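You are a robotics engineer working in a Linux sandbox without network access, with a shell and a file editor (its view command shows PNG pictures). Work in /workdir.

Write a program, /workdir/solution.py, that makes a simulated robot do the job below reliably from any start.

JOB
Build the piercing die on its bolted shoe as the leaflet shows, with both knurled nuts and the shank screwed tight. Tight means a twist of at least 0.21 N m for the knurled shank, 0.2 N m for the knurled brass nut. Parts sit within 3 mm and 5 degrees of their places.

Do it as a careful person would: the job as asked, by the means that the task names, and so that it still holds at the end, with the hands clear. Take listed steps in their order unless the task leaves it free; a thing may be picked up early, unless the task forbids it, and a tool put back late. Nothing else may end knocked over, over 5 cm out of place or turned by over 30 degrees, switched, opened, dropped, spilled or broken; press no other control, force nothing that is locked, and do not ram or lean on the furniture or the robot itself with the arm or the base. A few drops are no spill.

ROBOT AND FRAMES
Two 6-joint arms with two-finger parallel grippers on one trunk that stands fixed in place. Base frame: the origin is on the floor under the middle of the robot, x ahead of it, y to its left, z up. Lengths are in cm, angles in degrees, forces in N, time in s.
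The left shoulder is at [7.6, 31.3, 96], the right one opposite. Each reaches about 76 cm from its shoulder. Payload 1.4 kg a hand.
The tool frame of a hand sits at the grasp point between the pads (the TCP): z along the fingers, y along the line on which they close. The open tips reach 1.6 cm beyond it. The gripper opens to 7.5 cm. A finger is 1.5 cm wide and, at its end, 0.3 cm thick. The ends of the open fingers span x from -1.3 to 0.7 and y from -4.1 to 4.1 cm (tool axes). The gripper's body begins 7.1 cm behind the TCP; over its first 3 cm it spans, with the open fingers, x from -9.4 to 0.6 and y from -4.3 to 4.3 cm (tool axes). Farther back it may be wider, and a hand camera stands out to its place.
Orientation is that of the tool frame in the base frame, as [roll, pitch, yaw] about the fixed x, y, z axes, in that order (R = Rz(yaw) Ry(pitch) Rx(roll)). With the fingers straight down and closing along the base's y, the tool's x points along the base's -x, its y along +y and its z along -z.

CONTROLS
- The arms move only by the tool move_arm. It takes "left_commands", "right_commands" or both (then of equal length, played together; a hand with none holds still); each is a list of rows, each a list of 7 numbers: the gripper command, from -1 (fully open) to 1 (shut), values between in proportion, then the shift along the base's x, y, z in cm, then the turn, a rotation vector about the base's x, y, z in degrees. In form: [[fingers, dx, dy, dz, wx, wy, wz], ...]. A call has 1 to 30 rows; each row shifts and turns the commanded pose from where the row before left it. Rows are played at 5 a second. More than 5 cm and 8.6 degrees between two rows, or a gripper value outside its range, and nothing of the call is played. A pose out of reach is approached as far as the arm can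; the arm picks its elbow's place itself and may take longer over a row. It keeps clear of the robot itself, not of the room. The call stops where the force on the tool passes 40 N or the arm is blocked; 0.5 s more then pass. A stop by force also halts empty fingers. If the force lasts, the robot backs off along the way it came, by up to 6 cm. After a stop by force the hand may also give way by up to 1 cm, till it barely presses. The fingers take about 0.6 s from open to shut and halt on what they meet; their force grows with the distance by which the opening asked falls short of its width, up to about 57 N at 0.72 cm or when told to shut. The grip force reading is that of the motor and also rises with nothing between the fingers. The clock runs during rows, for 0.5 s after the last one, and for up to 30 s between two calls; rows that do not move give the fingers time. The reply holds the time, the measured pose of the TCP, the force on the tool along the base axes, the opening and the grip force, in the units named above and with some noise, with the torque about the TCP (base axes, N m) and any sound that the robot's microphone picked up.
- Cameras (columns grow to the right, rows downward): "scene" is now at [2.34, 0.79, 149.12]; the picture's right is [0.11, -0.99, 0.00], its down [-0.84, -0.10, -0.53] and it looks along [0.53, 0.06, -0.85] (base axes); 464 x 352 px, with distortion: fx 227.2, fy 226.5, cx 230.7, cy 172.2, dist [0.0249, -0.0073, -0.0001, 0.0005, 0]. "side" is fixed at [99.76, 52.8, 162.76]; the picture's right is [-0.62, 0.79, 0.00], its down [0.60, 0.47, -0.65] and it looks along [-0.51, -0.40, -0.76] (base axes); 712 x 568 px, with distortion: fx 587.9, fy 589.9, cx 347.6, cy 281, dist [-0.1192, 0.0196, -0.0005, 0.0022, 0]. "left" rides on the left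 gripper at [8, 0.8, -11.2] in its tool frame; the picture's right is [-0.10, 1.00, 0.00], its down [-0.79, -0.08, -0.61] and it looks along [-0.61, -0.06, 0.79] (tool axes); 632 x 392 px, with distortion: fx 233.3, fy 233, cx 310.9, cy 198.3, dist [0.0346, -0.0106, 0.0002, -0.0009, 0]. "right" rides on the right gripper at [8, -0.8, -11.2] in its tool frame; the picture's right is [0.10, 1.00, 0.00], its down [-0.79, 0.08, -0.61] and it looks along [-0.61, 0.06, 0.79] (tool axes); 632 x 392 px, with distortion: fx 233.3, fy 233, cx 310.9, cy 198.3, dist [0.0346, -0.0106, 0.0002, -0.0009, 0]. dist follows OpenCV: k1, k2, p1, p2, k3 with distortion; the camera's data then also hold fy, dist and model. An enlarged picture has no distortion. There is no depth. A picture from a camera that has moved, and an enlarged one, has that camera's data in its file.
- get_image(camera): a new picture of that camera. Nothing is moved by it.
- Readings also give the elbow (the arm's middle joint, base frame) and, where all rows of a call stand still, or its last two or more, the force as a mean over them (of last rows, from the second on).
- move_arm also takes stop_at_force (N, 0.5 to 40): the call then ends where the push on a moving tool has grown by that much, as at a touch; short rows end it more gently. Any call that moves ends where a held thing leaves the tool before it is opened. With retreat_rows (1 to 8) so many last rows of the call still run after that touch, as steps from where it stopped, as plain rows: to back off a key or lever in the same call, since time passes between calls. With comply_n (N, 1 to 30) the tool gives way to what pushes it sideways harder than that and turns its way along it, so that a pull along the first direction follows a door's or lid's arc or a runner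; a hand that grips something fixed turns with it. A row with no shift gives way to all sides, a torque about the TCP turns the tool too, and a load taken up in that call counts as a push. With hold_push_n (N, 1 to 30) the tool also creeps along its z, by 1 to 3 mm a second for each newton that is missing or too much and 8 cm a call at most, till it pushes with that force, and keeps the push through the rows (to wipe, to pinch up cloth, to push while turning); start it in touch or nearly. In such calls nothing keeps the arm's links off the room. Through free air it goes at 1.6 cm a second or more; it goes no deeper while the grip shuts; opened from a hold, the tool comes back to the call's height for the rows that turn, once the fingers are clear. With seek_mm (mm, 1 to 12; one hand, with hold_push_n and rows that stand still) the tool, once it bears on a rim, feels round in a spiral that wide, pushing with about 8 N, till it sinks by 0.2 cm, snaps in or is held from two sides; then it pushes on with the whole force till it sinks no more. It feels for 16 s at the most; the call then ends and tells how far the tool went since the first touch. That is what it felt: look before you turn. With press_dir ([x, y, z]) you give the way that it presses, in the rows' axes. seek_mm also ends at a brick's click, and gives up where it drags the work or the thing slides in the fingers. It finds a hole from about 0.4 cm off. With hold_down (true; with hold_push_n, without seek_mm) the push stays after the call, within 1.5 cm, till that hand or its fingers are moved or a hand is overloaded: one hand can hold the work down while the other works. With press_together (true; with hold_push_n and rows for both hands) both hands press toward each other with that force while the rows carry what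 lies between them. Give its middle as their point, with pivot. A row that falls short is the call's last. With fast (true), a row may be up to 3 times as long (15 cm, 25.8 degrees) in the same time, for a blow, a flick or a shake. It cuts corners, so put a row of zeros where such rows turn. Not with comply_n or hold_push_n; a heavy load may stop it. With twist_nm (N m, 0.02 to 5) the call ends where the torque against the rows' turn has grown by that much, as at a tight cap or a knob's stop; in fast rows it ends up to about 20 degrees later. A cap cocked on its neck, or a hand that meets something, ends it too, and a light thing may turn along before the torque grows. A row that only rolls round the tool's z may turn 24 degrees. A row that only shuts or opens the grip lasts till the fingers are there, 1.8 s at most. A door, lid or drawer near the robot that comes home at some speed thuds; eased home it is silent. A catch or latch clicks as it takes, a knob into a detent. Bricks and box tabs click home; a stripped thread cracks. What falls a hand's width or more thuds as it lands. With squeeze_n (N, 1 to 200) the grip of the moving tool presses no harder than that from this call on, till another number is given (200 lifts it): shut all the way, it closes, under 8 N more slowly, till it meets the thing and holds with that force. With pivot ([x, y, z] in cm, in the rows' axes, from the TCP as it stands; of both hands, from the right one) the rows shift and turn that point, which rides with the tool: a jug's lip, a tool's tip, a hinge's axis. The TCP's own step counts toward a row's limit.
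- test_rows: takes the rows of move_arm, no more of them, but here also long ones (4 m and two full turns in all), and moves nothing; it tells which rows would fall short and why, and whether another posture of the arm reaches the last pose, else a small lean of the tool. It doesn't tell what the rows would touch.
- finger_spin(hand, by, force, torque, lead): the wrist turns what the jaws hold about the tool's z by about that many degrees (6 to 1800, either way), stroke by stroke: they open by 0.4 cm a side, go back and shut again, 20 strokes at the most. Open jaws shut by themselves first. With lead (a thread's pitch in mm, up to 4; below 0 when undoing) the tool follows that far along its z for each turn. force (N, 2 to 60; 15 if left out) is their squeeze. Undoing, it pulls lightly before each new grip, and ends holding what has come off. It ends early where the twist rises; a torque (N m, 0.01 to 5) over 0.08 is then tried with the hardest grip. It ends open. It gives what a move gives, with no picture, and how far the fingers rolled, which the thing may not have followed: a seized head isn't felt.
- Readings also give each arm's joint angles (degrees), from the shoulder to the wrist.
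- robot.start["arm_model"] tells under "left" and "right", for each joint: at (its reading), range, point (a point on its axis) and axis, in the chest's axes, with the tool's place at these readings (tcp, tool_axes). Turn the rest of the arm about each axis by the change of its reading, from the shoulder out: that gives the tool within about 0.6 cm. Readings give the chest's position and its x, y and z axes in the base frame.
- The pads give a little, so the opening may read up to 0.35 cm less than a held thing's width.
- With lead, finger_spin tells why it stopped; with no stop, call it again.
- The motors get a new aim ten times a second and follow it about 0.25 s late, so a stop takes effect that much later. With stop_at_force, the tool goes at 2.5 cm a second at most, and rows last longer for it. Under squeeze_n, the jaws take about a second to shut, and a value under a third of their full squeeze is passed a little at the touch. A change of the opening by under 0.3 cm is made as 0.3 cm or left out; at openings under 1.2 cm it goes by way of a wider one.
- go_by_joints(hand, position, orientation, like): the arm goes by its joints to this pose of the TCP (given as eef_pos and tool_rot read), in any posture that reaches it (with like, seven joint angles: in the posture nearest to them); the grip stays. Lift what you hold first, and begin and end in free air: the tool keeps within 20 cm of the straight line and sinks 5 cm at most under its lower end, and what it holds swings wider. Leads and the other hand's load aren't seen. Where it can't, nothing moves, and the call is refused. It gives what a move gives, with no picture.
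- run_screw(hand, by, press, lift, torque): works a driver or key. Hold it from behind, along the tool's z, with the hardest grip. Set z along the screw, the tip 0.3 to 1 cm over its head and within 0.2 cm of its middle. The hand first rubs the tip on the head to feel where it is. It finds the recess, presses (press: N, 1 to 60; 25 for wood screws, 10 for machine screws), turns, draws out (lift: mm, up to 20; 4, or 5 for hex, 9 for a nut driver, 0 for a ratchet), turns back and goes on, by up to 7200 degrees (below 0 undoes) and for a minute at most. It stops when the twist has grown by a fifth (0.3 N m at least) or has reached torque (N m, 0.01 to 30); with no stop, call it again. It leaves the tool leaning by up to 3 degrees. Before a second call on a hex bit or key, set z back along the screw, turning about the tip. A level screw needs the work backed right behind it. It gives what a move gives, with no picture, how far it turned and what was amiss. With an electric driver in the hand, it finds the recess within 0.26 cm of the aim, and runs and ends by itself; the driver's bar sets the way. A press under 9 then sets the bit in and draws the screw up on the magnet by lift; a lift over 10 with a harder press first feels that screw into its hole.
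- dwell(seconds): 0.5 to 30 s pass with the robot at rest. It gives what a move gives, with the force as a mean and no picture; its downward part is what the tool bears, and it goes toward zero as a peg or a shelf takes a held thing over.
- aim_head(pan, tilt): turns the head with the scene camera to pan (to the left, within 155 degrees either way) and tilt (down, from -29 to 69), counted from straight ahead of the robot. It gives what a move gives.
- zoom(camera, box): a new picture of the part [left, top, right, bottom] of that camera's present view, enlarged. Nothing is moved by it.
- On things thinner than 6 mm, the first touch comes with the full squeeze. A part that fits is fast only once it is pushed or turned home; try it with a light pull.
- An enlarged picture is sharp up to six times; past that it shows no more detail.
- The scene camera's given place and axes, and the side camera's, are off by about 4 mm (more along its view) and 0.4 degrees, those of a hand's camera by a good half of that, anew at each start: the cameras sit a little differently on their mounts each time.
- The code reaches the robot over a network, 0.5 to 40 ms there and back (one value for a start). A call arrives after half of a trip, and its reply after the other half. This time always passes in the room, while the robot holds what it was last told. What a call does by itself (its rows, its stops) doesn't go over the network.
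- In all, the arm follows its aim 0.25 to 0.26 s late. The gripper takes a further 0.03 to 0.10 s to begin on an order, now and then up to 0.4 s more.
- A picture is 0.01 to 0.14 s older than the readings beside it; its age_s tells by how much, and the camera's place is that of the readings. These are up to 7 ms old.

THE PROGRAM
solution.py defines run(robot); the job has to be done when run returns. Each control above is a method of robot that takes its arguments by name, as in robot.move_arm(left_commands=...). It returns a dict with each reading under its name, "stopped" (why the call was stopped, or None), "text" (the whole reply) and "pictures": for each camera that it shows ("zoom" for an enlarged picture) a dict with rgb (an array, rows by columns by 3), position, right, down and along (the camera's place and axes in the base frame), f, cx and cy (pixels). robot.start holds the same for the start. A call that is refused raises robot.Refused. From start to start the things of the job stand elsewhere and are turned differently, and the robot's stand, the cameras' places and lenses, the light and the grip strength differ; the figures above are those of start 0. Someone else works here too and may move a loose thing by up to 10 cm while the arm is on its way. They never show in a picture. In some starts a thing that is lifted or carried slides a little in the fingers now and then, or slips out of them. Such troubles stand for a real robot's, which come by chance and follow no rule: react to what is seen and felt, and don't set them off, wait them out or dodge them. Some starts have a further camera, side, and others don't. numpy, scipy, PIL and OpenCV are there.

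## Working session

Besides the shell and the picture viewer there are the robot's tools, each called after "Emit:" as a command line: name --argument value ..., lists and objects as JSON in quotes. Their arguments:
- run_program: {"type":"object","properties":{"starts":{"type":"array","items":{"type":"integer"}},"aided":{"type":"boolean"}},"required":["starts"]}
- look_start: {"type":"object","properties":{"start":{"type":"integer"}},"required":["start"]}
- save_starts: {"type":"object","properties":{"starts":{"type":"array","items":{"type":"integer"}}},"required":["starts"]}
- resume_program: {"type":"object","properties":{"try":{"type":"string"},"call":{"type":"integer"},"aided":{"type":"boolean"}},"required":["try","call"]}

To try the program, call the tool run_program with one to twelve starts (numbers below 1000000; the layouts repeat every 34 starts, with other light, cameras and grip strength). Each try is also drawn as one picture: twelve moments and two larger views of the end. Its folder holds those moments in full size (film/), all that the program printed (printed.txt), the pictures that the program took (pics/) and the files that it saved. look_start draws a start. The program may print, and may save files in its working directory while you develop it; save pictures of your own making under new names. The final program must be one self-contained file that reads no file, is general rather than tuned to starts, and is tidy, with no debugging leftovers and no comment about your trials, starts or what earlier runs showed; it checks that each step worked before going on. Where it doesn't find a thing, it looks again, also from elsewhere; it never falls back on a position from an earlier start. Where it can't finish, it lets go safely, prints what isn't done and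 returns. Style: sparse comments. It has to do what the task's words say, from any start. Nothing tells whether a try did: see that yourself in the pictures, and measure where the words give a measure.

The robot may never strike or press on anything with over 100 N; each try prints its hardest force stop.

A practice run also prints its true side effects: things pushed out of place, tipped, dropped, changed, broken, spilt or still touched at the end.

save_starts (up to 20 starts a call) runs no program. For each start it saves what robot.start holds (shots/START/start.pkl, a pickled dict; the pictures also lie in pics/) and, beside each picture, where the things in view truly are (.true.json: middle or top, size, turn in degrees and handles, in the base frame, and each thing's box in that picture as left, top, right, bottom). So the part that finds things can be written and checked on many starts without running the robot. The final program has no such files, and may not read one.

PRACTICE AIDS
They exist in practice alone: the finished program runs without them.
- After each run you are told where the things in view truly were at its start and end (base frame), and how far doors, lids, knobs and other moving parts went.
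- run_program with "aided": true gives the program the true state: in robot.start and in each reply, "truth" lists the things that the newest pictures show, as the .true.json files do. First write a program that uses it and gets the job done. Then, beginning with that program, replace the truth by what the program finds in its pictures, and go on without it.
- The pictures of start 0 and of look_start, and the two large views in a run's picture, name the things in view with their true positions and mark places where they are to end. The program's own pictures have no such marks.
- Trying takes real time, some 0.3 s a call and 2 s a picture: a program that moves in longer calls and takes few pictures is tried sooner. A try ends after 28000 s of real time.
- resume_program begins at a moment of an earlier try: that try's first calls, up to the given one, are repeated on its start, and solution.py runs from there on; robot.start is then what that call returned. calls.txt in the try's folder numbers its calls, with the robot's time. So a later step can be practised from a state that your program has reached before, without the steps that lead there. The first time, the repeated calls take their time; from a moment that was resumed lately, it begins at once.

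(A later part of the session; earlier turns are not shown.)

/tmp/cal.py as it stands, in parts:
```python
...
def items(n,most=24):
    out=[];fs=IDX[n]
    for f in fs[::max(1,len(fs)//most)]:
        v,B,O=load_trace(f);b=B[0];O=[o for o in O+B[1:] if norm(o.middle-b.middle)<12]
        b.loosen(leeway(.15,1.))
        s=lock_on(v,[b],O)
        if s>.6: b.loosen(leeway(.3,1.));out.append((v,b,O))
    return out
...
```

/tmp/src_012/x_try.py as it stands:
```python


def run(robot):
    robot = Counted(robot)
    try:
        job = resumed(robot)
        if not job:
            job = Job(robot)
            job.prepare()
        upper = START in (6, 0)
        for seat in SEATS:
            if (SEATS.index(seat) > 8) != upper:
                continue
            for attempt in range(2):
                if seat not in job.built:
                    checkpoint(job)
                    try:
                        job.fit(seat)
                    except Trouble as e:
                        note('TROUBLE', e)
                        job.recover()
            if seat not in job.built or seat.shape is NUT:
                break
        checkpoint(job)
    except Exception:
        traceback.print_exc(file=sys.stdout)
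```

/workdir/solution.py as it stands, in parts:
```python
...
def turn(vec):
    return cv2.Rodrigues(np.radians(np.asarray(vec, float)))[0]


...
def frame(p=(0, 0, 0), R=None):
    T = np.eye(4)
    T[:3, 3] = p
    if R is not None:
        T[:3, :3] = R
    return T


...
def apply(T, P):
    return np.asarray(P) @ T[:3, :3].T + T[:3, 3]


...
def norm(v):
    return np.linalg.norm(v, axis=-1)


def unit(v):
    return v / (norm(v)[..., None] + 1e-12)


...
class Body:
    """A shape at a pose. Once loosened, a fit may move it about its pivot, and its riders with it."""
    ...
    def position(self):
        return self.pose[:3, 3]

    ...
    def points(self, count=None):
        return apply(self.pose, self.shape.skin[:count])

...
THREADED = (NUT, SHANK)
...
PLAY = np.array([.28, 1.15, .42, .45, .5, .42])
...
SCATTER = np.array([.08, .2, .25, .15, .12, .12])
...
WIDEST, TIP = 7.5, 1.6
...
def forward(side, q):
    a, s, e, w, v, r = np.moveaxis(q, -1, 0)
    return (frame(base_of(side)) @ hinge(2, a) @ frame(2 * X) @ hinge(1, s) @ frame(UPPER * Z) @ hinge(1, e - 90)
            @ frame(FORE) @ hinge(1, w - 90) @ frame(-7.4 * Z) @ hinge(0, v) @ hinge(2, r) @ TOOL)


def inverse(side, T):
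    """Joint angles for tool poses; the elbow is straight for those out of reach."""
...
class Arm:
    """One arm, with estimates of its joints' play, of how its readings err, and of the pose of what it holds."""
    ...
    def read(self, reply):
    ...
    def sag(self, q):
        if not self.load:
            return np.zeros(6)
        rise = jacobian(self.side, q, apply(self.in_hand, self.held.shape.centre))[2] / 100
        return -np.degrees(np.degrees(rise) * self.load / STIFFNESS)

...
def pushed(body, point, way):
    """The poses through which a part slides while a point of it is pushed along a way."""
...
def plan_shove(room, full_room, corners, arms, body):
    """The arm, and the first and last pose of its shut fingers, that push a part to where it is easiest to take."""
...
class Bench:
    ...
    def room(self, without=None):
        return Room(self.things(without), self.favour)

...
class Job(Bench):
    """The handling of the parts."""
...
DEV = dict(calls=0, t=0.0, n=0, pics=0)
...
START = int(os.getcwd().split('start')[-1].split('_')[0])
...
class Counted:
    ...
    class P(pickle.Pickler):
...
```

```bash
cd /workdir; cat src/h_job.py src/dev_main.py src/x_try.py
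```

```text
class Job(Bench):
    """The handling of the parts."""

    # ------------------------------------------------------------ taking and setting down

    def widest_opening(self, body, pose):
        """The opening that leaves the fingers the most room, both to a part and to the things around it."""
        room, width = self.room(body), body.shape.grip.width
        return max(np.minimum(width + np.array([3, 2, 1.2, .8]), WIDEST),
                   key=lambda w: min((w - width) / 2, np.r_[-1, MARGINS][room.clearance(pose[None], w)[0]]) + .01 * w * (w < width + 1.3))

    def take(self, body, carry):
        """Grips and lifts a part, unless it turns out to lie otherwise than was planned."""
        arm, shape, goal = carry.arm, body.shape, carry.start @ carry.grasp
        opening = max(self.widest_opening(body, goal), shape.grip.width + 1.2)
        cloud, sink = hand_cloud(WIDEST)
        close = min(body.points()[:, 2].max() - apply(goal, TIP * Z)[2] + .9, 2.4)
        above = max(-(self.room().gap(apply(goal, cloud)) - sink).min() + 2.5, close + 1.5)
        self.hover(arm, goal, above, WIDEST)
        arm.set_opening(opening)
        for height in [above] + [4.5] * int(above > 7.5) + [close]:
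            if height < above:
                arm.glide(shifted(goal, height * Z), 2.5)
            change = self.look_at(arm, body, .6 if height == above else .1)
            if change is None:
                return False
            goal = change @ goal
        R, spare, spin = level_axes(goal), (opening - shape.grip.width) / 2, 3 if shape.round else 1.5
        arm.trim(shifted(goal, close * Z), strictness((.3, .25 * spare, .6), (1.5, 2, spin), R), TIP * Z, 2)
        arm.glide(goal, .8, touching=True)
        arm.trim(goal, strictness((.2, .15, .12), (1.5, 2, spin), R), TIP * Z, 3)
        note('  before grip', difference(goal, arm.pose, TIP * Z))  # dev
        arm.work_fingers(0)
        note('  gripped', arm.opening, arm.reply[arm.name + '_grasp_force'], difference(goal, arm.pose, TIP * Z))  # dev
        if not -.45 < arm.opening - shape.grip.width < .25:
            self.withdraw(arm, body, opening)
            raise Trouble(f'the fingers missed the {body.name}')
        found = inv(arm.pose) @ goal @ inv(carry.grasp)
        pads = apply(inv(found), Z) * (shape in (BLOCK, STRIPPER), 0, 1)
        across = found[:3, 1] if shape in (BLOCK, STRIPPER) else np.cross(found[:3, 2], np.cross(Y, found[:3, 2]))
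        squared = nudged(found, np.r_[0, 0, 0, turn_of(swing(across * np.sign(across[1]), Y))], apply(found, pads))
        arm.held, arm.in_hand = body, shifted(squared, -Y * apply(squared, pads)[1])
        self.loose.remove(body)
        arm.bear(shape.weight)
        if not arm.glide(shifted(arm.pose, 3.2 * Z), 1.2, touching=shape in (PILLAR, PUNCH)):
            raise Trouble(f'the {body.name} could not be lifted')
        return True

    def let_go(self, arm):
        body = arm.held
        arm.bear(0.0)
        arm.held = None
        self.withdraw(arm, body, self.widest_opening(body, arm.pose))

    def withdraw(self, arm, body, opening=None):
        level = arm.pose[2, 3] + max(body.points()[:, 2].max() - apply(arm.pose, TIP * Z)[2] + 1.2, 2)
        for _ in range(2):
            if arm.pose[2, 3] < level - .7:
                arm.follow(arm.sweep([arm.q, lifted(arm, arm.q, arm.pose[2, 3] + 1.2), lifted(arm, arm.q, level)]), opening=opening)

    def set_down(self, arm, end):
        body = arm.held
        self.hover(arm, end @ inv(arm.in_hand), 3)
        with suppress(Trouble):
            self.look_in_hand(arm, arm.picture(body.points(200), 1.2), [arm.hand()])
        arm.in_hand = inv(arm.pose) @ body.pose
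        goal = end @ inv(arm.in_hand)
        arm.glide(shifted(goal, .6 * Z))
        for depth in (.3, .8):
            arm.glide(shifted(goal, -depth * Z), .4, touching=True)
            note('  set down', difference(goal, arm.pose))  # dev
            if arm.pose[2, 3] - goal[2, 3] > .2 - depth:
                break
        place = body.middle
        self.let_go(arm)
        body.pose = end if is_lying(end) or not body.shape.round else flat(*end[:2, 3], TABLE)
        body.pose = shifted(body.pose, (place - apply(end, body.shape.middle)) * (1, 1, 0))
        self.loose.append(body)

    def put_away(self, arm):
        """Sets a held part down on an open place."""
        relays = relay_stations(self.room(), self.corners, [arm], arm.held, inv(arm.in_hand)[None], arm.held.shape.round)
        cost, _, _, end = min((relay.choice() for relay in relays), key=lambda choice: choice[0], default=[np.inf] * 4)
        if np.isinf(cost):
            raise Trouble(f'there is no place to set the {arm.held.name} down')
        self.set_down(arm, end)

    def shove(self, body):
        """Pushes a part that cannot be taken to a better place."""
        plan = plan_shove(self.room(body), self.room(), self.corners, self.arms, body)
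        if not plan:
            raise Trouble(f'the {body.name} is out of reach')
        arm, first, last = plan
        note('SHOVE', body.name, arm.name, first[:3, 3], last[:3, 3], first[:3, 2])  # dev
        self.hover(arm, first, 3, 0)
        for depth in (.6, 1.2):
            arm.glide(shifted(first, -depth * Z), .7, touching=True)
            if arm.pose[2, 3] - first[2, 3] > .25 - depth:
                break
        level = Z * np.clip(arm.pose[2, 3] + .3 - first[2, 3], -.6, .5)
        arm.glide(shifted(first, level))
        arm.glide(shifted(last, level), .5, touching=True)
        arm.glide(shifted(arm.pose, unit(first[:3, 3] - last[:3, 3]) * .5 + 2.5 * Z))
        self.loose.remove(body)
        self.survey()

    # ------------------------------------------------------------ putting parts in

    def mouth(self, seat, like):
        """The pose of a part that just enters its seat, turned like the given pose."""
        guides = [b for b in self.assembly if b.shape is seat.guide]
        if not seat.shape.round and len(guides) == 2:
            a, b = (apply(g.pose, (0, 0, seat.entry + TABLE - g.position[2])) for g in guides)
            place, yaw = (a + b) / 2, heading(a - b)
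        else:
            place = apply(self.shoe.pose, (seat.x, 0, seat.entry))
            guide = min(guides, key=lambda g: norm(g.position - place))
            if guide is not self.shoe:
                own = next(s for s, body in self.built.items() if body is guide)
                place = apply(guide.pose @ inv(self.seat_pose(own, guide.pose)), place)
            yaw = heading(guide.pose[:3, 0])
        turned = heading(like[:3, 0])
        return flat(*place, turned if seat.shape.round else turned + wrap(yaw - turned, 180))

    def aim(self, arm, mouth, height, exact):
        """The pose from which a dip brings the held part into a mouth, and the weights for a miss of it."""
        shape, q = arm.held.shape, arm.joints_for(mouth @ inv(arm.in_hand))
        step, way = arm.shoulder_way(q, arm.in_hand[:3, 3])
        weights = strictness((exact, exact, .35), (1.2, 1.2, 8) if shape.round else (1.2, 1.2, np.degrees(exact / shape.radius) * 1.2))
        return arm.pose_at(q + height * step), weights @ (np.eye(6) - np.outer(way * (1, 1, 0, 1, 1, 1), np.eye(6)[2]))

    def enter(self, arm, seat, like):
        """Dips the held part at the mouth of its seat, and aims anew, till it sinks in."""
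        exact = .03 if seat.shape in (PIN, PUNCH) else .06
        self.travel(arm, arm.joints_for(shifted(self.mouth(seat, like), (2.5 if seat.shape is HOLDER else 1.8) * Z) @ inv(arm.in_hand)))
        self.look_at_seat(arm, seat)
        arm.glide(self.aim(arm, self.mouth(seat, like), .9, exact)[0], 1)
        for attempt in range(10):
            for _ in range(3 if attempt or exact < .05 else 1):
                self.look_at_seat(arm, seat)
                mouth, foot = self.mouth(seat, like), arm.in_hand[:3, 3]
                goal, weights = self.aim(arm, mouth, .75, exact)
                note('  hover', difference(goal, arm.pose, foot), '%.1f' % norm(weights @ difference(arm.pose, goal, foot)))  # dev
                if norm(weights @ difference(arm.pose, goal, foot)) < 1.3:
                    break
                arm.trim(goal, weights, foot, 5)
                note('  steered', difference(goal, arm.pose, foot), '%.1f' % norm(weights @ difference(arm.pose, goal, foot)))  # dev
            for depth in (.7, 1.3):
                arm.dip(arm.held.position[2] - mouth[2, 3] + depth, foot)
                note('  dipped', difference(mouth, arm.held.pose))  # dev
                if arm.held.position[2] - mouth[2, 3] < -.5:
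                    return
            self.look_at_seat(arm, seat)
            miss = difference(self.mouth(seat, like), arm.held.pose)
            note('  probed', miss)  # dev
            if miss[2] < -.45 or seat.shape is SHANK and norm(miss[:2]) < .1 and miss[2] < -.2:
                return
            arm.dip(miss[2] - .75, foot)
        raise Trouble(f'the {seat.shape.name} did not go in')

    def insert(self, arm, seat, like):
        """Brings the held part down to its seat, rocking it where it sticks, and lets it go."""
        body = arm.held
        self.enter(arm, seat, like)
        mouth = self.mouth(seat, like)
        home = shifted(mouth, (seat.z + seat.drop - seat.entry) * Z)
        for press, *rock in ((.1, 0, 0), (.8, 0, 0), (.5, 1.5, 0), (.5, 0, 1.5), (.5, -1.5, 0), (.5, 0, -1.5)):
            if body.position[2] - home[2, 3] > .3:
                pose = nudged(shifted(home, -press * Z), np.r_[0, 0, 0, rock, 0], mouth[:3, 3])
                arm.follow(arm.line(pose @ inv(arm.in_hand), .8, arm.in_hand[:3, 3]), touching=True)
                note('  lowered', difference(home, body.pose), arm.reply['stopped'] or '')  # dev
                if body.position[2] > max(mouth[2, 3] - .6, home[2, 3] + .6):
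                    raise Trouble(f'the {body.name} stuck at the mouth of its seat')
        self.pending = body
        self.let_go(arm)

    def press(self, seat):
        """Presses the pending part down with the finger tips, where it stands highest."""
        body, grip = self.pending, seat.shape.grip
        high_end = 0 if body.shape.round else np.clip(body.pose[2, 0] * 200, -1, 1) * min(.7 * body.shape.high[0], 5)
        home = shifted(self.seat_pose(seat, body.pose), body.pose[:3, 0] * high_end)
        grasps = np.array([upright_grasp(grip.face, tilt) for tilt in range(-10, 31, 5)])
        poses = frame(home[:3, 3]) @ hinge(2, heading(home[:3, 0]) + np.arange(0, 360, 15 if body.shape.round else 90))
        rise = body.position[2] - home[2, 3] + 1.5
        cost, k, g, pose = Station(self.room(body), self.arms, grasps, shifted(poses, .15 * Z), grip.straddle, rise).choice()
        note('  PRESS', cost)  # dev
        if np.isfinite(cost):
            arm, goal = self.arms[k], shifted(pose, -.15 * Z) @ grasps[g]
            self.hover(arm, goal, max(rise, seat.entry - seat.z - grip.face + 1.5), grip.straddle)
            self.measure(arm, seat, [rise - 1.5], .5)
            arm.trim(shifted(goal, (arm.pose[2, 3] - goal[2, 3]) * Z), strictness((.12, .12, .5), (2, 2, 5)), TIP * Z)
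            arm.glide(shifted(goal, -1.2 * Z), .6, touching=True)
            note('  pressed', difference(goal, arm.pose, TIP * Z))  # dev
            self.withdraw(arm, body)
            arm.work_fingers(max(grip.width + 1, 4))

    def screw(self, seat, height):
        """Turns the pending part down by its knurl, stroke by stroke with a light grip, and tight with a firm one."""
        body, knurl = self.pending, 2 * seat.shape.high[0]
        opening, room, heights, firm = knurl + 1.6, self.room(body), [], False
        arm = max(self.arms, key=lambda arm: len(stroke_poses(room, arm, body, .45, opening)) - 6 * arm.parked)
        for stroke in range(40):
            poses = stroke_poses(room, arm, body, max(.45 - height, .1), opening)
            if len(poses) < 10:
                raise Trouble(f'the {body.name} cannot be turned')
            path = arm.joints_for(np.array([shifted(T, -Z * .12 * k / len(poses)) for k, T in enumerate(poses)]))
            if stroke == 0:
                self.hover(arm, poses[0], body.shape.high[2] + .8, opening)
                self.measure(arm, seat, [height], .45)
                arm.glide(poses[0])
            else:
                arm.follow([*path[norm(path - arm.q).argmin():2:-6], path[0]], opening=opening, fast=True)
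            arm.trim(poses[0], strictness((.3, .25, .2), (3, 3, 10), level_axes(poses[0])), TIP * Z, 2)
            seen = self.measure(arm, seat, [height], .45)
            height = height if seen is None else seen
            heights.append(height)
            if height > .13 and len(heights) > 4 and height > heights[-5] - .1:
                self.withdraw(arm, body)
                raise Trouble(f'the {body.name} does not run down its thread')
            firm, torques = firm or height < .03, []
            step = 4 if firm else 14 if height < .12 else len(path)
            for k in range(0, len(path) - 3, step):
                torques.append(arm.twist(path[k:k + step + 1], STROKE_STEP, None if k else 0 if firm else knurl - .25))
                note('  stroke', stroke, k, 'firm' * int(firm), 'torque %.2f' % torques[-1], arm.opening, arm.reply[arm.name + '_grasp_force'], arm.lag)  # dev
                if firm and (torques[-1] > .33 or sum(torque > .25 for torque in torques) > 2):
                    return self.withdraw(arm, body, opening)
                if not firm and torques[-1] > .15:
                    break
            firm = torques[-1] > .15 and height < .3
        raise Trouble(f'the {body.name} did not get tight')

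    # ------------------------------------------------------------ the steps

    def choose(self, seat):
        """The part to take next on the way to filling a seat, and its carry, or None if it cannot be taken."""
        options = []
        for body in [b for b in self.loose if b.shape is seat.shape]:
            for other in self.loose:
                if other.middle[2] > body.middle[2] and other is not body and body.distance(other.points() - .3 * Z).min() < -.1:
                    return other, plan_carry(self.room(other), self.corners, self.arms, other)
            room = self.room(body)
            options.append((body, plan_carry(room, self.corners, self.arms, body, seat_station(room, self.arms, seat, self.seat_pose(seat)))))
        # A part that has fallen onto the assembly goes first.
        return min(options, key=lambda o: (self.shoe.distance(o[0].middle * (1, 1, 0) + Z * (TABLE + .5)) > 0, o[1].cost if o[1] else np.inf))

    def bring(self, seat):
        for _ in range(10):
            body, carry = self.choose(seat)
            if not carry:
                self.shove(body)
                continue
            note(body.name.upper(), seat.x, carry.arm.name, 'cost %.1f' % carry.cost, 'tilt %.0f' % heading((-carry.grasp[2, 2], carry.grasp[0, 2])), body.position, body.axis, 'final' if carry.final else carry.end[:3, 3])  # dev
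            if self.take(body, carry):
                if carry.final:
                    return self.insert(carry.arm, seat, carry.end)
                self.set_down(carry.arm, carry.end)
        raise Trouble(f'the {seat.shape.name} could not be brought to its seat')

    def fit(self, seat, mishap):
        if seat.shape in self.missing() and not self.pending:
            self.look_around(seat.shape, mishap)
        if not self.pending and seat.shape in self.missing():
            self.pending = Body(seat.shape, self.seat_pose(seat))
        if not self.pending:
            self.bring(seat)
        height = self.check(seat)
        checkpoint(self)  # dev
        if seat.shape in THREADED and height < seat.entry - seat.z - .2:
            self.screw(seat, height)
            height = self.check(seat)
        for limit in (.2, .25) * (seat.shape not in THREADED):
            if height > limit:
                self.press(seat)
                height = self.check(seat)
        if height > .33:
            if seat.shape not in THREADED or height > seat.drop:
                self.loose.append(self.pending)
                self.pending = None
            raise Trouble(f'the {seat.shape.name} stands {10 * height:.0f} mm high')
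        self.built[seat], self.pending = self.pending, None

    def free_hands(self):
        for arm in self.arms:
            if arm.held:
                self.put_away(arm)
            elif arm.opening > .25 and arm.reply[arm.name + '_grasp_force'] > 5:
                arm.work_fingers(arm.opening + 1.4)
            self.park(arm)

    def build(self):
        for seat in SEATS:
            mishap = self.shoe.position
            for attempt in range(10):
                self.favour = turn(Z * 140 * attempt) @ X * (attempt > 1)
                try:
                    if attempt:
                        self.free_hands()
                        self.survey()
                    if seat not in self.built:
                        self.fit(seat, mishap)
                    checkpoint(self)  # dev
                    break
                except Exception as trouble:
                    print(f'{seat.shape.name}: {trouble}')
                    note('TROUBLE', '' if isinstance(trouble, Trouble) else traceback.format_exc())  # dev
                    mishap = next((arm.pose[:3, 3] for arm in self.arms if not arm.parked), mishap)
            else:
                raise Trouble(f'the {seat.shape.name} could not be fitted')


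def run(robot):
    job = Job(robot)
    try:
        job.prepare()
        job.build()
    except Exception as trouble:
        print(f'Stopped: {trouble}')
    for _ in range(3):
        with suppress(Exception):
            job.free_hands()
    undone = [seat.shape.name for seat in SEATS if seat not in job.built]
    print('Not done: ' + ', '.join(undone) if undone else 'The die is built, with both nuts and the shank tight.')


import os, sys, pickle, time, traceback
sys.stdout = open('log.txt', 'w', buffering=1)
np.set_printoptions(precision=2, suppress=True, linewidth=200)
DEV = dict(calls=0, t=0.0, n=0, pics=0)
SH = {s.name: s for s in (SHOE, RACK, LEAFLET, BLOCK, STRIPPER, HOLDER, BUTTON, PIN, SPACER, NUT, PILLAR, SPRING, BUSH, PUNCH, DISC, SHANK)}
os.makedirs('tr', exist_ok=True)
START = int(os.getcwd().split('start')[-1].split('_')[0])


def note(*a):
    print('%d %.0f' % (DEV['calls'], DEV['t']), *a)


def trace(tag, view, bodies, *others):
    im = view.rgb.copy()
    for b in bodies:
        P, _ = outline(view, b, [*bodies, *others], 5)
        for u, v in view.project(apply(b.pose, P)) if len(P) else []:
            im[int(round(v)), int(round(u))] = (255, 0, 255)
    name = 'tr/%04d_%s' % (DEV['calls'], tag)
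    while os.path.exists(name + '.jpg'): name += '_'
    cv2.imwrite(name + '.jpg', im[..., ::-1], [cv2.IMWRITE_JPEG_QUALITY, 92])
    pack = lambda b: (b.name, b.pose, b.give, b.expected, b.pivot, b.shape.solids[0].half * 2 if b.name == 'hand' else 0)
    pickle.dump(dict(png=cv2.imencode('.webp', view.rgb, [cv2.IMWRITE_WEBP_QUALITY, 97])[1], f=view.f, centre=view.centre, pose=view.pose,
                     bodies=[pack(b) for b in bodies], others=[pack(b) for b in others]), open(name + '.pkl', 'wb'))


class Counted:
    Refused = None

    def __init__(self, robot):
        self.robot, self.start, self.Refused = robot, robot.start, robot.Refused

    def __getattr__(self, name):
        def call(**kw):
            t0 = time.time()
            r = getattr(self.robot, name)(**kw)
            DEV.setdefault('real', {}).setdefault(name, []).append(time.time() - t0)
            DEV['calls'] += 1
            DEV['t'] = r.get('t', DEV['t'])
            if 't' in r:
                pickle.dump((name, kw, {k: v for k, v in r.items() if k not in ('pictures', 'arm_model')}), open('moves.pkl', 'ab'))
                DEV['last'] = {k: v for k, v in r.items() if k != 'pictures'}
            if r.get('stopped') or 'out of reach' in r.get('text', '') or 'sound' in r.get('text', '').lower() or 'hear' in r.get('text', '').lower():
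                note('   >>', name, r.get('stopped'), '|', ' / '.join(l for l in r['text'].split('\n') if not l.startswith(('left_', 'right_', 'chest', 'head', 't:')))[:500])
            return r
        return call


def checkpoint(job):
    import io
    class P(pickle.Pickler):
        def persistent_id(self, o):
            if isinstance(o, Shape) and o.name in SH: return ('shape', o.name)
            if isinstance(o, Seat): return ('seat', SEATS.index(o))
            if isinstance(o, Counted): return ('robot', '')
            if isinstance(o, type) and globals().get(o.__name__) is o and o.__module__ == Job.__module__: return ('class', o.__name__)
    os.makedirs('state', exist_ok=True)
    P(open('state/%d.pkl' % DEV['calls'], 'wb')).dump((job, dict(DEV)))
    note('checkpoint', {k: (len(v), round(sum(v))) for k, v in DEV.get('real', {}).items()}, 'cpu %.0f' % time.process_time())


def resumed(robot):
    if robot.start['t'] < .01:
        return None
    class U(pickle.Unpickler):
        def persistent_load(self, p):
            return {'shape': SH.get, 'seat': lambda k: SEATS[k], 'robot': lambda k: robot, 'class': globals().get}[p[0]](p[1])
    job, dev = U(open(open('/workdir/resume.txt').read().strip(), 'rb')).load()
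    DEV.update(dev)
    for arm in job.arms:
        note('resumed', robot.start['t'], dev['t'], robot.start.get(arm.name + '_eef_pos'), dev['last'][arm.name + '_eef_pos'])
    return job


_run = run


def run(robot):
    robot = Counted(robot)
    job = resumed(robot)
    if not job:
        return _run(robot)
    try:
        job.build()
        job.free_hands()
    except Exception:
        traceback.print_exc(file=sys.stdout)
```

```bash
cd /workdir; cat tools/fake.py tools/lib.py tools/build.py tools/ed.py; cat /tmp/p.py; echo ------; cat /tmp/d.py; ls shots/0 runs
```

```text
# dry run of solution.py with a friction-only arm and perfect vision: python3 tools/fake.py START
import sys,os,pickle,numpy as np
S=int(sys.argv[1]);d='/tmp/fake_start%d'%S;os.system('rm -rf %s;mkdir -p %s'%(d,d));os.chdir(d)
out=sys.stdout
G={'__name__':'sol'};exec(compile(open('/workdir/solution.py').read(),'/workdir/solution.py','exec'),G);globals().update({k:v for k,v in G.items() if k[0]!='_'})
rng=np.random.default_rng(S)
class Fake:
    Refused=ValueError
    def __init__(s):
        s.start=pickle.load(open('/workdir/shots/%d/start.pkl'%S,'rb'));s.t=0
        s.cmd={n:frame(s.start[n+'_eef_pos'],Rotation.from_euler('xyz',s.start[n+'_tool_rot'],degrees=True).as_matrix()) for n in('left','right')}
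        s.q={n:inverse(1 if n=='left' else -1,s.cmd[n]) for n in s.cmd};s.w={n:7.5 for n in s.cmd};s.width=0
    def move_arm(s,**kw):
        r=dict(stopped=None,text='')
        for n in s.cmd:
            side=1 if n=='left' else -1;rows=kw.get(n+'_commands',[]);assert len(rows)<=30
            arm=JOB[0].arms[n=='right']
            for row in rows:
                k=3 if kw.get('fast') else 1
                assert norm(row[1:4])<=5*k and norm(row[4:])<=8.6*k and -1<=row[0]<=1 and all(type(x) in(float,int) for x in row),row
                s.cmd[n]=frame(s.cmd[n][:3,3]+row[1:4],turn(row[4:])@s.cmd[n][:3,:3]);a=inverse(side,s.cmd[n])+arm.sag(s.q[n])
                p=PLAY+rng.normal(size=6)*SCATTER*.7;s.q[n]=np.clip(s.q[n],a-abs(p),a+abs(p));s.t+=.2
                s.w[n]=max((1-row[0])*3.75,s.width-.05)
            T=forward(side,s.q[n]);r.update({n+'_eef_pos':T[:3,3],n+'_tool_rot':Rotation.from_matrix(T[:3,:3]).as_euler('xyz',degrees=True),n+'_gripper_width':s.w[n],n+'_ft_force':[0,0,0],n+'_moment':[0,0,0],n+'_grasp_force':50})
        s.t+=.5;r['t']=s.t;return r
    def zoom(s,camera,box): return dict(pictures=dict(zoom=s.start['pictures'][camera]))
R=Fake();JOB=[]
def lock(views,bodies,others=(),hand=None,held=None):
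    for b in [*bodies,hand]:
        if b is not None and b.give is not None: b.spread=b.give*.05
    return .9
G.update(lock_on=lock,refine=lambda views,bodies,others=(),reaches=0,hand=None,held=None:lock(views,bodies,others,hand),agreement=lambda *a:.9,trace=lambda *a:0,checkpoint=lambda j:0)
def survey(self):
    JOB[:]=[self]
    for arm in self.arms: self.park(arm)
    if self.shoe: return
    found=pickle.load(open('/workdir/shots/%d/found.pkl'%S,'rb'));found=[Body(G['SH'][n],T) for n,T in found]
    self.shoe=next(b for b in found if b.name=='shoe');y=self.shoe.position[1];self.corners=np.array([[23,y-64,74],[85,y-64,74],[85,y+64,74],[23,y+64,74.]]);self.fixtures=[b for b in found if b.name in('rack','leaflet')];self.loose=[b for b in found if b.shape.grip]
Job.survey=survey
_take=Job.take
def take(self,body,*a): R.width=body.shape.grip.width;return _take(self,body,*a)
Job.take=take
G['run'](R)
import sys,time;sys.path.insert(0,'/workdir/tools')
from common import *
for _f in sorted(glob.glob('/workdir/src/[a-w]_*.py')): exec(compile(open(_f).read(),_f,'exec'))
def overlay(view,bodies,others=(),sc=1,labels=None):
    im=cv2.resize(view.rgb,None,fx=sc,fy=sc,interpolation=cv2.INTER_CUBIC) if sc!=1 else view.rgb.copy()
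    for k,b in enumerate(bodies):
        P,_=outline(view,b,list(bodies)+list(others),3)
        for u,v in (view.project(apply(b.pose,P))+.5)*sc-.5 if len(P) else []:
            im[int(round(v)),int(round(u))]=(255,0,255) if b.give is not None else (0,255,255)
        if labels: cv2.putText(im,labels[k],tuple(int(x) for x in view.project(b.middle)*sc+(12,-12)),0,.45,(255,255,255))
    return im
SH={s.name:s for s in (SHOE,RACK,LEAFLET,BLOCK,STRIPPER,HOLDER,BUTTON,PIN,SPACER,NUT,PILLAR,SPRING,BUSH,PUNCH,DISC,SHANK)}
def calib(items,make,D,names,reaches=(6,4,3,2,2,1.5,1.5),rest=None):
    """items: (view, body(loosened), others); make(D)->solids"""
    for reach in reaches:
        S=Shape('x',make(D));n=len(names);H=np.zeros((n,n));g=np.zeros(n)
        for v,b,oth in items:
            b.shape=S;refine([v],[b],oth,(reach,reach))
            step=2.5*norm(b.middle-v.eye)/v.f*1.00037
            eye=apply(inv(b.pose),v.eye)
            def pts(S): return [np.vstack(x) for x in zip(*[e for s in S for e in s.edges(eye,step)])]
            P,Dd=pts(S.solids);W=apply(b.pose,P)
            keep=~np.any([crosses(s,P,eye,-.015) for s in S.solids],0)&v.inside(v.project(W))
            for o in oth: keep&=~o.hides(W,v.eye,.1 if o.name=='hand' else -.015)
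            uv,nn=drawn(v,b,P,Dd);miss,w=v.nearest_edges(uv,nn,reach);w=w*keep/(1+(miss/max(.5,reach/3))**2)/3
            J=[]
            for k in range(6):
                d=np.zeros(6);d[k]=1e-3
                J.append(((v.project(apply(nudged(b.pose,d,apply(b.pose,b.pivot)),P))-uv)*nn).sum(1)/1e-3)
            for nm in names:
                d=dict(D);d[nm]+=1e-6;P2=pts(make(d))[0]
                J.append(((v.project(apply(b.pose,P2))-uv)*nn).sum(1)/1e-6 if P2.shape==P.shape else 0*miss)
            J=np.array(J).T;pr=np.linalg.inv(b.give);A=J.T@(J*w[:,None]);A[:6,:6]+=pr;r=J.T@(w*miss);r[:6]-=pr@offset(b)
            K=np.linalg.solve(A[:6,:6],A[:6,6:]);H+=A[6:,6:]-A[6:,:6]@K;g+=r[6:]-K.T@r[:6]
        d=np.linalg.solve(H+np.eye(n)*20,g)
        for nm,x in zip(names,d): D[nm]=float(D[nm]+x)
    sd=np.sqrt(np.diag(np.linalg.inv(H+np.eye(n))))
    print(len(items),' '.join('%s=%.3f(%.3f)'%(nm,D[nm],s) for nm,s in zip(names,sd)))
def nudge_to(v,b,others,reach,blur=1.5):
    P,Dd=outline(v,b,others,2.5)
    if len(P)<12: return 0
    uv,n=drawn(v,b,P,Dd);s,at=peak(slide(v.edges,uv,n,reach,blur))
    c=b.middle;b.pose=shifted(b.pose,v.on_level(v.project(c)+at-reach,c[2])-c);return s
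def note(*a): print(*a)
def trace(*a): pass
def load_trace(path):
    d=pickle.load(open(path,'rb'));T=d['pose']
    v=View(dict(rgb=cv2.imdecode(d['png'],1),f=d['f'],cx=d['centre'][0],cy=d['centre'][1],position=T[:3,3],right=T[:3,0],down=T[:3,1],along=T[:3,2]))
    def un(t):
        b=Body(hand_shape(t[5]) if t[0]=='hand' else SH[t[0]],t[1]);b.give,b.expected,b.pivot=t[2:5];return b
    return v,[un(t) for t in d['bodies']],[un(t) for t in d['others']]
import glob,sys,re
mode=sys.argv[1] if len(sys.argv)>1 else 'dev'
parts=[f for f in sorted(glob.glob('/workdir/src/[a-w]_*.py'))]
txt=''.join(open(f).read() for f in parts)
if mode=='final':
    txt=''.join(l for l in txt.splitlines(True) if not l.rstrip().endswith('# dev'))
else:
    txt+=open('/workdir/src/dev_main.py').read()
    if mode!='dev': txt+=open('/workdir/src/%s.py'%mode).read()
open('/workdir/solution.py','w').write(txt);compile(txt,'solution.py','exec');print(len(txt.splitlines()),'lines')
def sub(path,*pairs):
    path='/workdir/src/'+path;s=open(path).read()
    for a,b in pairs:
        assert s.count(a)==1,(path,a,s.count(a));s=s.replace(a,b)
    open(path,'w').write(s)
def between(path,a,b,new):
    path='/workdir/src/'+path;s=open(path).read();assert s.count(a)==1,(a,s.count(a));i=s.index(a);j=s.index(b,i+1) if b else len(s)
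    open(path,'w').write(s[:i]+new+s[j:])
exec(open('/workdir/tools/lib.py').read())
class Rb: pass
def tilt_of(G): return np.degrees(np.arctan2(G[0,2],-G[2,2]))
for s in map(int,sys.argv[1:]):
    t0=time.time()
    rb=Rb();rb.start=pickle.load(open(f'/workdir/shots/{s}/start.pkl','rb'));arms=[Arm(rb,'left'),Arm(rb,'right')]
    B=[Body(SH[n],p) for n,p in pickle.load(open(f'/workdir/shots/{s}/found.pkl','rb'))]
    shoe=[b for b in B if b.shape is SHOE][0];loose=[b for b in B if b.shape.grip]
    y=shoe.position[1];corners=np.array([[23,y-64,74],[85,y-64,74],[85,y+64,74],[23,y+64,74.]])
    out=[]
    for seat in SEATS:
        pose=shoe.pose@frame((seat.x,0,seat.z));txt=seat.shape.name[:4]
        for k in range(4):
            opts=[]
            for b in loose:
                if b.shape is seat.shape:
                    room=Room([o for o in B if o is not b]);c=plan_carry(room,corners,arms,b,seat_station(room,arms,seat,pose))
                    if c: opts.append((c.cost,len(opts),c,b))
            if not opts: txt+=' NONE';b=[b for b in loose if b.shape is seat.shape][0];txt+=str(b.position.round());b.pose=pose;loose.remove(b);break
            _,_,c,b=min(opts);b.pose=c.end;txt+=' %s%.0f:%.1f'%(c.arm.name[0],tilt_of(c.grasp),c.cost)
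            if c.final: b.pose=pose;loose.remove(b);break
        if 'NONE' in txt or txt.count(':')>1 or c.cost>3.5: out.append(txt)
    print(s,'%.0fs'%(time.time()-t0),' | '.join(out))
------
exec(open('/workdir/tools/lib.py').read())
from collections import defaultdict
ims=[];OUT={}
for s in map(int,sys.argv[1:]):
    t0=time.time()
    ov=Overview([View(p) for p in pickle.load(open(f'/workdir/shots/{s}/tiles.pkl','rb'))],np.array([16,-95.]),np.array([78,95.]))
    tab=ov.table();ov.keep_to(tab);lf=ov.leaflet();known=[];lab=[];log=[]
    if lf: known.append(lf);ov.explain(lf);lab.append('leaflet');log.append('leaf %s %.0f'%(lf.position[:2],heading(lf.pose[:3,0])))
    t1=time.time()
    for group in ([(SHOE,1,0)],[(RACK,1,0)],[(HOLDER,1,0)],[(STRIPPER,1,0)],[(BLOCK,1,0)],[(DISC,1,0),(SPRING,2,0),(SPACER,2,0),(BUSH,2,0),(NUT,2,0),(SHANK,1,1)],[(BUTTON,2,0)],[(PIN,1,0),(PIN,1,1)]):
        c=[];need={}
        for sh,n,f in group: c+=ov.search(sh,rests_of(sh,f),known,n+4);need[sh]=n
        rest=defaultdict(float)
        for sc,b in sorted(c,key=lambda x:-x[0]):
            if any(clash(b,o) for o in known): continue
            if need[b.shape]>0:
                need[b.shape]-=1;known.append(b);ov.explain(b,known);lab.append('%s %.2f'%(b.name,sc));log.append(lab[-1])
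                if b.shape is RACK:
                    for (x,r),sh in zip(RACK_HOLES,(PILLAR,PILLAR,PUNCH,PUNCH)):
                        p=Body(sh,b.pose@frame((x,0,.6)));refine([ov],[p.loosen(leeway((.1,.1,0),(2,2,0)),Z*1.0)],known,(4,3,2,1.5));sc=ov.rate(p,known);known.append(p);ov.explain(p,known);lab.append('%.2f'%sc);log.append(lab[-1])
            else: rest[b.name]=max(rest[b.name],sc)
        log.append('('+' '.join('%s %.2f'%(k[:3],v) for k,v in rest.items())+')')
    log.append('patches '+str([(ov.on_level(u,75)[:2].round(),round(float(a),1)) for u,a in ov.patches()]))
    bad=[]
    for th in truth(s):
        k={'plate':'stripper'}.get(th['name'].split()[-1],th['name'].split()[-1])
        d=min([norm(b.middle-th['centre']) for b in known if b.name==k]+[99])
        if d>2: bad.append('%s %.1f'%(k,d))
    print(s,'%.1f %.1f'%(t1-t0,time.time()-t1),' '.join(l for l in log if l[:4] not in('leaf','shoe','hold','stri','bloc','spri','spac','nut ','disc','bush','()')),'BAD',bad)
    ims.append(overlay(ov,known,labels=lab));pickle.dump([(b.name,b.pose) for b in known],open(f'/workdir/shots/{s}/found.pkl','wb'))
montage(ims[:2],1)
runs:
001_start0
003_start0
004_start0
004_start1
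004_start2
004_start3
004_start4
004_start5
005_start0
005_start34
006_start10
006_start11
006_start12
006_start13
006_start6
006_start7
006_start8
006_start9
007_start0
007_start1
007_start2
007_start3
008_start0
009_start0
009_start2
009_start6
009_start7
010_start2
010_start6
010_start7
011_start0
011_start2
011_start6
011_start7
012_start0
012_start2
012_start6
012_start7

shots/0:
found.pkl
pics
start.pkl
stitch.pkl
tiles.pkl
```

```bash
cd /workdir; cat > tools/fake.py <<'EOF'
# dry run of solution.py with a friction-only arm and perfect vision: python3 tools/fake.py START
import sys,os,pickle,numpy as np
S=int(sys.argv[1]);d='/tmp/fake_start%d'%S;os.system('rm -rf %s;mkdir -p %s'%(d,d));os.chdir(d)
out=sys.stdout
G={'__name__':'sol'};exec(compile(open('/workdir/solution.py').read(),'/workdir/solution.py','exec'),G);globals().update({k:v for k,v in G.items() if k[0]!='_'})
rng=np.random.default_rng(S)
class Fake:
    Refused=ValueError
    def __init__(s):
        s.start=pickle.load(open('/workdir/shots/%d/start.pkl'%S,'rb'));s.t=0;s.pics=0
        s.cmd={n:frame(s.start[n+'_eef_pos'],Rotation.from_euler('xyz',s.start[n+'_tool_rot'],degrees=True).as_matrix()) for n in('left','right')}
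        s.q={n:inverse(1 if n=='left' else -1,s.cmd[n]) for n in s.cmd};s.w={n:7.5 for n in s.cmd};s.width=0
    def move_arm(s,**kw):
        r=dict(stopped=None,text='')
        for n in s.cmd:
            side=1 if n=='left' else -1;rows=kw.get(n+'_commands',[]);assert len(rows)<=30
            arm=JOB[0].arms[n=='right']
            for row in rows:
                k=3 if kw.get('fast') else 1
                assert norm(row[1:4])<=5*k and norm(row[4:])<=8.6*k and -1<=row[0]<=1 and all(type(x) in(float,int) for x in row),row
                s.cmd[n]=frame(s.cmd[n][:3,3]+row[1:4],turn(row[4:])@s.cmd[n][:3,:3]);a=inverse(side,s.cmd[n])+arm.sag(s.q[n])
                p=PLAY+rng.normal(size=6)*SCATTER*.7;s.q[n]=np.clip(s.q[n],a-abs(p),a+abs(p));s.t+=.2
                s.w[n]=max((1-row[0])*3.75,s.width-.05)
            T=forward(side,s.q[n]);r.update({n+'_eef_pos':T[:3,3],n+'_tool_rot':Rotation.from_matrix(T[:3,:3]).as_euler('xyz',degrees=True),n+'_gripper_width':s.w[n],n+'_ft_force':[0,0,0],n+'_moment':[0,0,0],n+'_grasp_force':50*(s.w[n]<s.width)})
        s.t+=.5;r['t']=s.t;return r
    def zoom(s,camera,box):
        s.pics+=1;assert len(box)==4 and box[2]>box[0] and box[3]>box[1]
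        return dict(pictures=dict(zoom=s.start['pictures'][camera]))
R=Fake();JOB=[]
def lock(view,bodies,others=(),hand=None):
    for b in [*bodies,hand]:
        if b is not None and b.give is not None: b.spread=b.give*.05
    return .9
FOUND=[Body(G['SH'][n],T) for n,T in pickle.load(open('/workdir/shots/%d/found.pkl'%S,'rb'))]
class Ov:
    y=next(b for b in FOUND if b.name=='shoe').position[1];corners=np.array([[23,y-64,74],[85,y-64,74],[85,y+64,74],[23,y+64,74.]])
    def leaflet(s): return next((b for b in FOUND if b.name=='leaflet'),None)
    def confirms(s,*a): return True
def find(ov,known,wanted,upset=False,ghosts=()):
    got=[];wanted=list(wanted)
    for b in FOUND:
        if b.shape in wanted and b not in known: got.append(b);wanted.remove(b.shape)
    return got
G.update(lock_on=lock,refine=lambda views,bodies,others=(),reaches=0,hand=None:lock(views,bodies,others,hand),agreement=lambda *a:.9,trace=lambda *a:0,checkpoint=lambda j:0,
         take_overview=lambda *a:Ov(),find_parts=find)
_init=Job.__init__
def init(self,robot): JOB[:]=[self];_init(self,robot)
Job.__init__=init
_take=Job.take
def take(self,body,*a): R.width=body.shape.grip.width;return _take(self,body,*a)
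Job.take=take
_shove=Job.shove
def shove(self,body):
    R.width=0;plan=plan_shove(self.room(body),self.room(),self.corners,self.arms,body)
    if plan:
        a,b=(apply(T,TIP*Z) for T in plan[1:]);way=unit((b-a)*(1,1,0));P=body.points();P=P[abs((P-a)@np.cross(Z,way))<.6];p=P[(P@way).argmin()]
        new=pushed(body,p,way*((b-p)@way+.7))[-1]
    _s=self.survey
    def sv(): body.pose=new;_s()
    self.survey=sv
    try: _shove(self,body)
    finally: del self.survey
Job.shove=shove
H={}
_measure=Job.measure
def measure(self,arm,seat,heights,enough):
    H['now']=seat;h=H.setdefault(seat,.8 if seat.shape in THREADED else .5 if rng.random()<.25 else 0)
    return _measure(self,arm,seat,[h],enough)
Job.measure=measure
_press=Job.press
def press(self,seat): R.width=0;_press(self,seat);H[seat]=0
Job.press=press
_twist=Arm.twist
def twist(self,path,step,opening):
    seat=H['now'];R.width=2*seat.shape.high[0];_twist(self,path,step,opening)
    H[seat]-=(len(path)-1)*step/360*.125
    t=max(-H[seat],0)/.125*360/16*.2
    if self.fingers<.9 and t>.2: t=.2;H[seat]=-.125*16/360
    return t
Arm.twist=twist
G['run'](R)
print(S,'t %.0f pics %d calls %d'%(R.t,R.pics,DEV['calls']),file=out)
EOF
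python3 tools/build.py x_try; for s in 0 1; do (time python3 tools/fake.py $s) 2>&1 | grep -v "^$\|user\|sys" & done; wait; grep -v "   move\|found \| look \|checkpoint" /tmp/fake_start0/log.txt | cut -c1-170 | grep -v "hover\|steered\|dipped\|before grip\|gripped\|lowered\|stroke" | head -80
```

```text
2196 lines
0 t 808 pics 203 calls 607
real	0m28.243s
1 t 818 pics 201 calls 623
real	0m32.226s
2 3 mount [  8.     0.83 -11.17]
4 6 mount [  7.86  -0.7  -11.21]
6 11 bearings left 0.90 [0. 0. 0. 0. 0. 0.] [1.47 1.63 1.35 1.78 2.5  2.17]
8 13 bearings left 0.90 [0. 0. 0. 0. 0. 0.] [0.45 0.46 0.41 0.57 0.68 0.63]
10 15 bearings left 0.90 [0. 0. 0. 0. 0. 0.] [0.32 0.32 0.32 0.42 0.43 0.43]
13 26 bearings right 0.90 [0. 0. 0. 0. 0. 0.] [1.49 1.69 1.54 1.81 2.52 2.12]
15 28 bearings right 0.90 [0. 0. 0. 0. 0. 0.] [0.49 0.49 0.45 0.68 0.68 0.66]
17 30 bearings right 0.90 [0. 0. 0. 0. 0. 0.] [0.38 0.35 0.35 0.52 0.49 0.45]
17 30 BLOCK 0 left cost 0.2 tilt 0 [39.   13.39 74.  ] [0. 0. 1.] final
38 57   check block 0.90 [0. 0. 0. 0. 0. 0.] hand [0. 0. 0. 0. 0. 0.]
38 57 BUTTON -1.6 left cost 0.6 tilt -5 [39.95  1.42 74.  ] [-0.  0.  1.] final
57 78   check button 0.90 [0. 0. 0. 0. 0. 0.] hand [0. 0. 0. 0. 0. 0.]
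57 78 BUTTON 1.6 left cost 1.0 tilt 0 [49.13 24.07 74.  ] [0. 0. 1.] final
76 97   check button 0.90 [0. 0. 0. 0. 0. 0.] hand [0. 0. 0. 0. 0. 0.]
76 97 PIN 0 left cost 0.2 tilt 5 [38.7 53.6 74. ] [-0. -0.  1.] final
96 114   check pin 0.90 [0.  0.  0.5 0.  0.  0. ] hand [0. 0. 0. 0. 0. 0.]
96 114   PRESS 0.0
98 116   check pin 0.90 [0.  0.  0.5 0.  0.  0. ] hand [0. 0. 0. 0. 0. 0.]
99 118   pressed [ 0.08 -0.04 -1.05 -0.05 -0.2  -0.04]
102 120   check pin 0.90 [0. 0. 0. 0. 0. 0.] hand [0. 0. 0. 0. 0. 0.]
102 120 SPACER -4 left cost 0.9 tilt 10 [44.82 43.03 74.  ] [0. 0. 1.] final
120 137   check spacer 0.90 [0. 0. 0. 0. 0. 0.] hand [0. 0. 0. 0. 0. 0.]
120 137 SPACER 4 left cost 0.5 tilt 0 [40.23 27.28 74.  ] [-0. -0.  1.] final
138 154   check spacer 0.90 [0. 0. 0. 0. 0. 0.] hand [0. 0. 0. 0. 0. 0.]
138 154 STRIPPER 0 left cost 0.0 tilt 0 [45.59 52.1  74.  ] [0. 0. 1.] final
153 174   check stripper 0.90 [0. 0. 0. 0. 0. 0.] hand [0. 0. 0. 0. 0. 0.]
153 174 NUT -4 left cost 0.8 tilt -5 [43.15 -3.89 74.  ] [-0.  0.  1.] final
170 193   check nut 0.90 [0.  0.  0.8 0.  0.  0. ] hand [0. 0. 0. 0. 0. 0.]
172 195   check nut 0.90 [0.  0.  0.8 0.  0.  0. ] hand [0. 0. 0. 0. 0. 0.]
176 197   check nut 0.90 [0.  0.  0.8 0.  0.  0. ] hand [0. 0. 0. 0. 0. 0.]
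180 204   check nut 0.90 [0.   0.   0.72 0.   0.   0.  ] hand [0. 0. 0. 0. 0. 0.]
183 211   check nut 0.90 [0.   0.   0.64 0.   0.   0.  ] hand [0. 0. 0. 0. 0. 0.]
186 217   check nut 0.90 [0.   0.   0.57 0.   0.   0.  ] hand [0. 0. 0. 0. 0. 0.]
191 225   check nut 0.90 [0.   0.   0.49 0.   0.   0.  ] hand [0. 0. 0. 0. 0. 0.]
194 231   check nut 0.90 [0.   0.   0.41 0.   0.   0.  ] hand [0. 0. 0. 0. 0. 0.]
197 238   check nut 0.90 [0.   0.   0.33 0.   0.   0.  ] hand [0. 0. 0. 0. 0. 0.]
200 244   check nut 0.90 [0.   0.   0.26 0.   0.   0.  ] hand [0. 0. 0. 0. 0. 0.]
203 250   check nut 0.90 [0.   0.   0.18 0.   0.   0.  ] hand [0. 0. 0. 0. 0. 0.]
207 258   check nut 0.90 [0.  0.  0.1 0.  0.  0. ] hand [0. 0. 0. 0. 0. 0.]
213 266   check nut 0.90 [0.   0.   0.02 0.   0.   0.  ] hand [0. 0. 0. 0. 0. 0.]
221 276   check nut 0.90 [ 0.    0.   -0.01  0.    0.    0.  ] hand [0. 0. 0. 0. 0. 0.]
221 276 NUT 4 right cost 4.7 tilt -15 [ 60.8  -27.06  74.  ] [0. 0. 1.] [35. 10. 74.]
234 301   set down [-0.05 -0.13 -0.54 -0.33  0.15  0.01]
235 302   set down [-0.01 -0.01 -1.   -0.07  0.02  0.03]
236 303 NUT 4 left cost 0.5 tilt 0 [34.99  9.99 74.  ] [0. 0. 1.] final
255 326   check nut 0.90 [0.  0.  0.8 0.  0.  0. ] hand [0. 0. 0. 0. 0. 0.]
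257 328   check nut 0.90 [0.  0.  0.8 0.  0.  0. ] hand [0. 0. 0. 0. 0. 0.]
259 329   check nut 0.90 [0.  0.  0.8 0.  0.  0. ] hand [0. 0. 0. 0. 0. 0.]
262 336   check nut 0.90 [0.   0.   0.72 0.   0.   0.  ] hand [0. 0. 0. 0. 0. 0.]
265 342   check nut 0.90 [0.   0.   0.64 0.   0.   0.  ] hand [0. 0. 0. 0. 0. 0.]
268 349   check nut 0.90 [0.   0.   0.57 0.   0.   0.  ] hand [0. 0. 0. 0. 0. 0.]
271 355   check nut 0.90 [0.   0.   0.49 0.   0.   0.  ] hand [0. 0. 0. 0. 0. 0.]
274 361   check nut 0.90 [0.   0.   0.41 0.   0.   0.  ] hand [0. 0. 0. 0. 0. 0.]
277 368   check nut 0.90 [0.   0.   0.33 0.   0.   0.  ] hand [0. 0. 0. 0. 0. 0.]
280 374   check nut 0.90 [0.   0.   0.26 0.   0.   0.  ] hand [0. 0. 0. 0. 0. 0.]
284 381   check nut 0.90 [0.   0.   0.18 0.   0.   0.  ] hand [0. 0. 0. 0. 0. 0.]
287 388   check nut 0.90 [0.  0.  0.1 0.  0.  0. ] hand [0. 0. 0. 0. 0. 0.]
293 396   check nut 0.90 [0.   0.   0.02 0.   0.   0.  ] hand [0. 0. 0. 0. 0. 0.]
301 406   check nut 0.90 [ 0.    0.   -0.01  0.    0.    0.  ] hand [0. 0. 0. 0. 0. 0.]
301 406 PILLAR -8.5 left cost 3.4 tilt 30 [59.06 50.85 74.6 ] [-0.   -0.01  1.  ] final
318 424   check pillar 0.90 [0. 0. 0. 0. 0. 0.] hand [0. 0. 0. 0. 0. 0.]
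318 424 PILLAR 8.5 left cost 3.2 tilt 30 [60.52 46.09 74.6 ] [-0.   -0.01  1.  ] final
337 441   check pillar 0.90 [0. 0. 0. 0. 0. 0.] hand [0. 0. 0. 0. 0. 0.]
337 441 SPRING -8.5 right cost 2.0 tilt -15 [ 52.36 -18.14  74.  ] [-0.  0.  1.] final
357 469   check spring 0.90 [0.  0.  0.5 0.  0.  0. ] hand [0. 0. 0. 0. 0. 0.]
357 469   PRESS 5.382406839833491
360 481   check spring 0.90 [0.  0.  0.5 0.  0.  0. ] hand [0. 0. 0. 0. 0. 0.]
361 484   pressed [-0.01  0.15 -1.38  0.2   0.24  0.04]
364 486   check spring 0.90 [0. 0. 0. 0. 0. 0.] hand [0. 0. 0. 0. 0. 0.]
364 486 SPRING 8.5 right cost 4.0 tilt 0 [ 51.33 -44.8   74.  ] [-0.  0.  1.] [35. 10. 74.]
378 510   set down [ 0.05  0.02 -0.26  0.03 -0.09 -0.03]
379 511   set down [ 0.03  0.04 -0.75  0.13 -0.06 -0.02]
380 512 SPRING 8.5 left cost 0.5 tilt 0 [35.03 10.04 74.  ] [0. 0. 1.] final
400 539   check spring 0.90 [0. 0. 0. 0. 0. 0.] hand [0. 0. 0. 0. 0. 0.]
400 539 BUSH -8.5 right cost 2.7 tilt 20 [ 46.57 -33.51  74.  ] [-0.  0.  1.] final
418 560   check bush 0.90 [0. 0. 0. 0. 0. 0.] hand [0. 0. 0. 0. 0. 0.]
418 560 BUSH 8.5 right cost 7.8 tilt 35 [62.59 -2.74 74.  ] [-0.  0.  1.] [35. 10. 74.]
429 572   set down [ 0.06  0.08 -0.13  0.22 -0.1  -0.  ]
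430 573   set down [-0.01 -0.02 -0.92 -0.08  0.06  0.02]
431 574 BUSH 8.5 left cost 1.3 tilt 0 [34.99  9.98 74.  ] [0. 0. 1.] final
```

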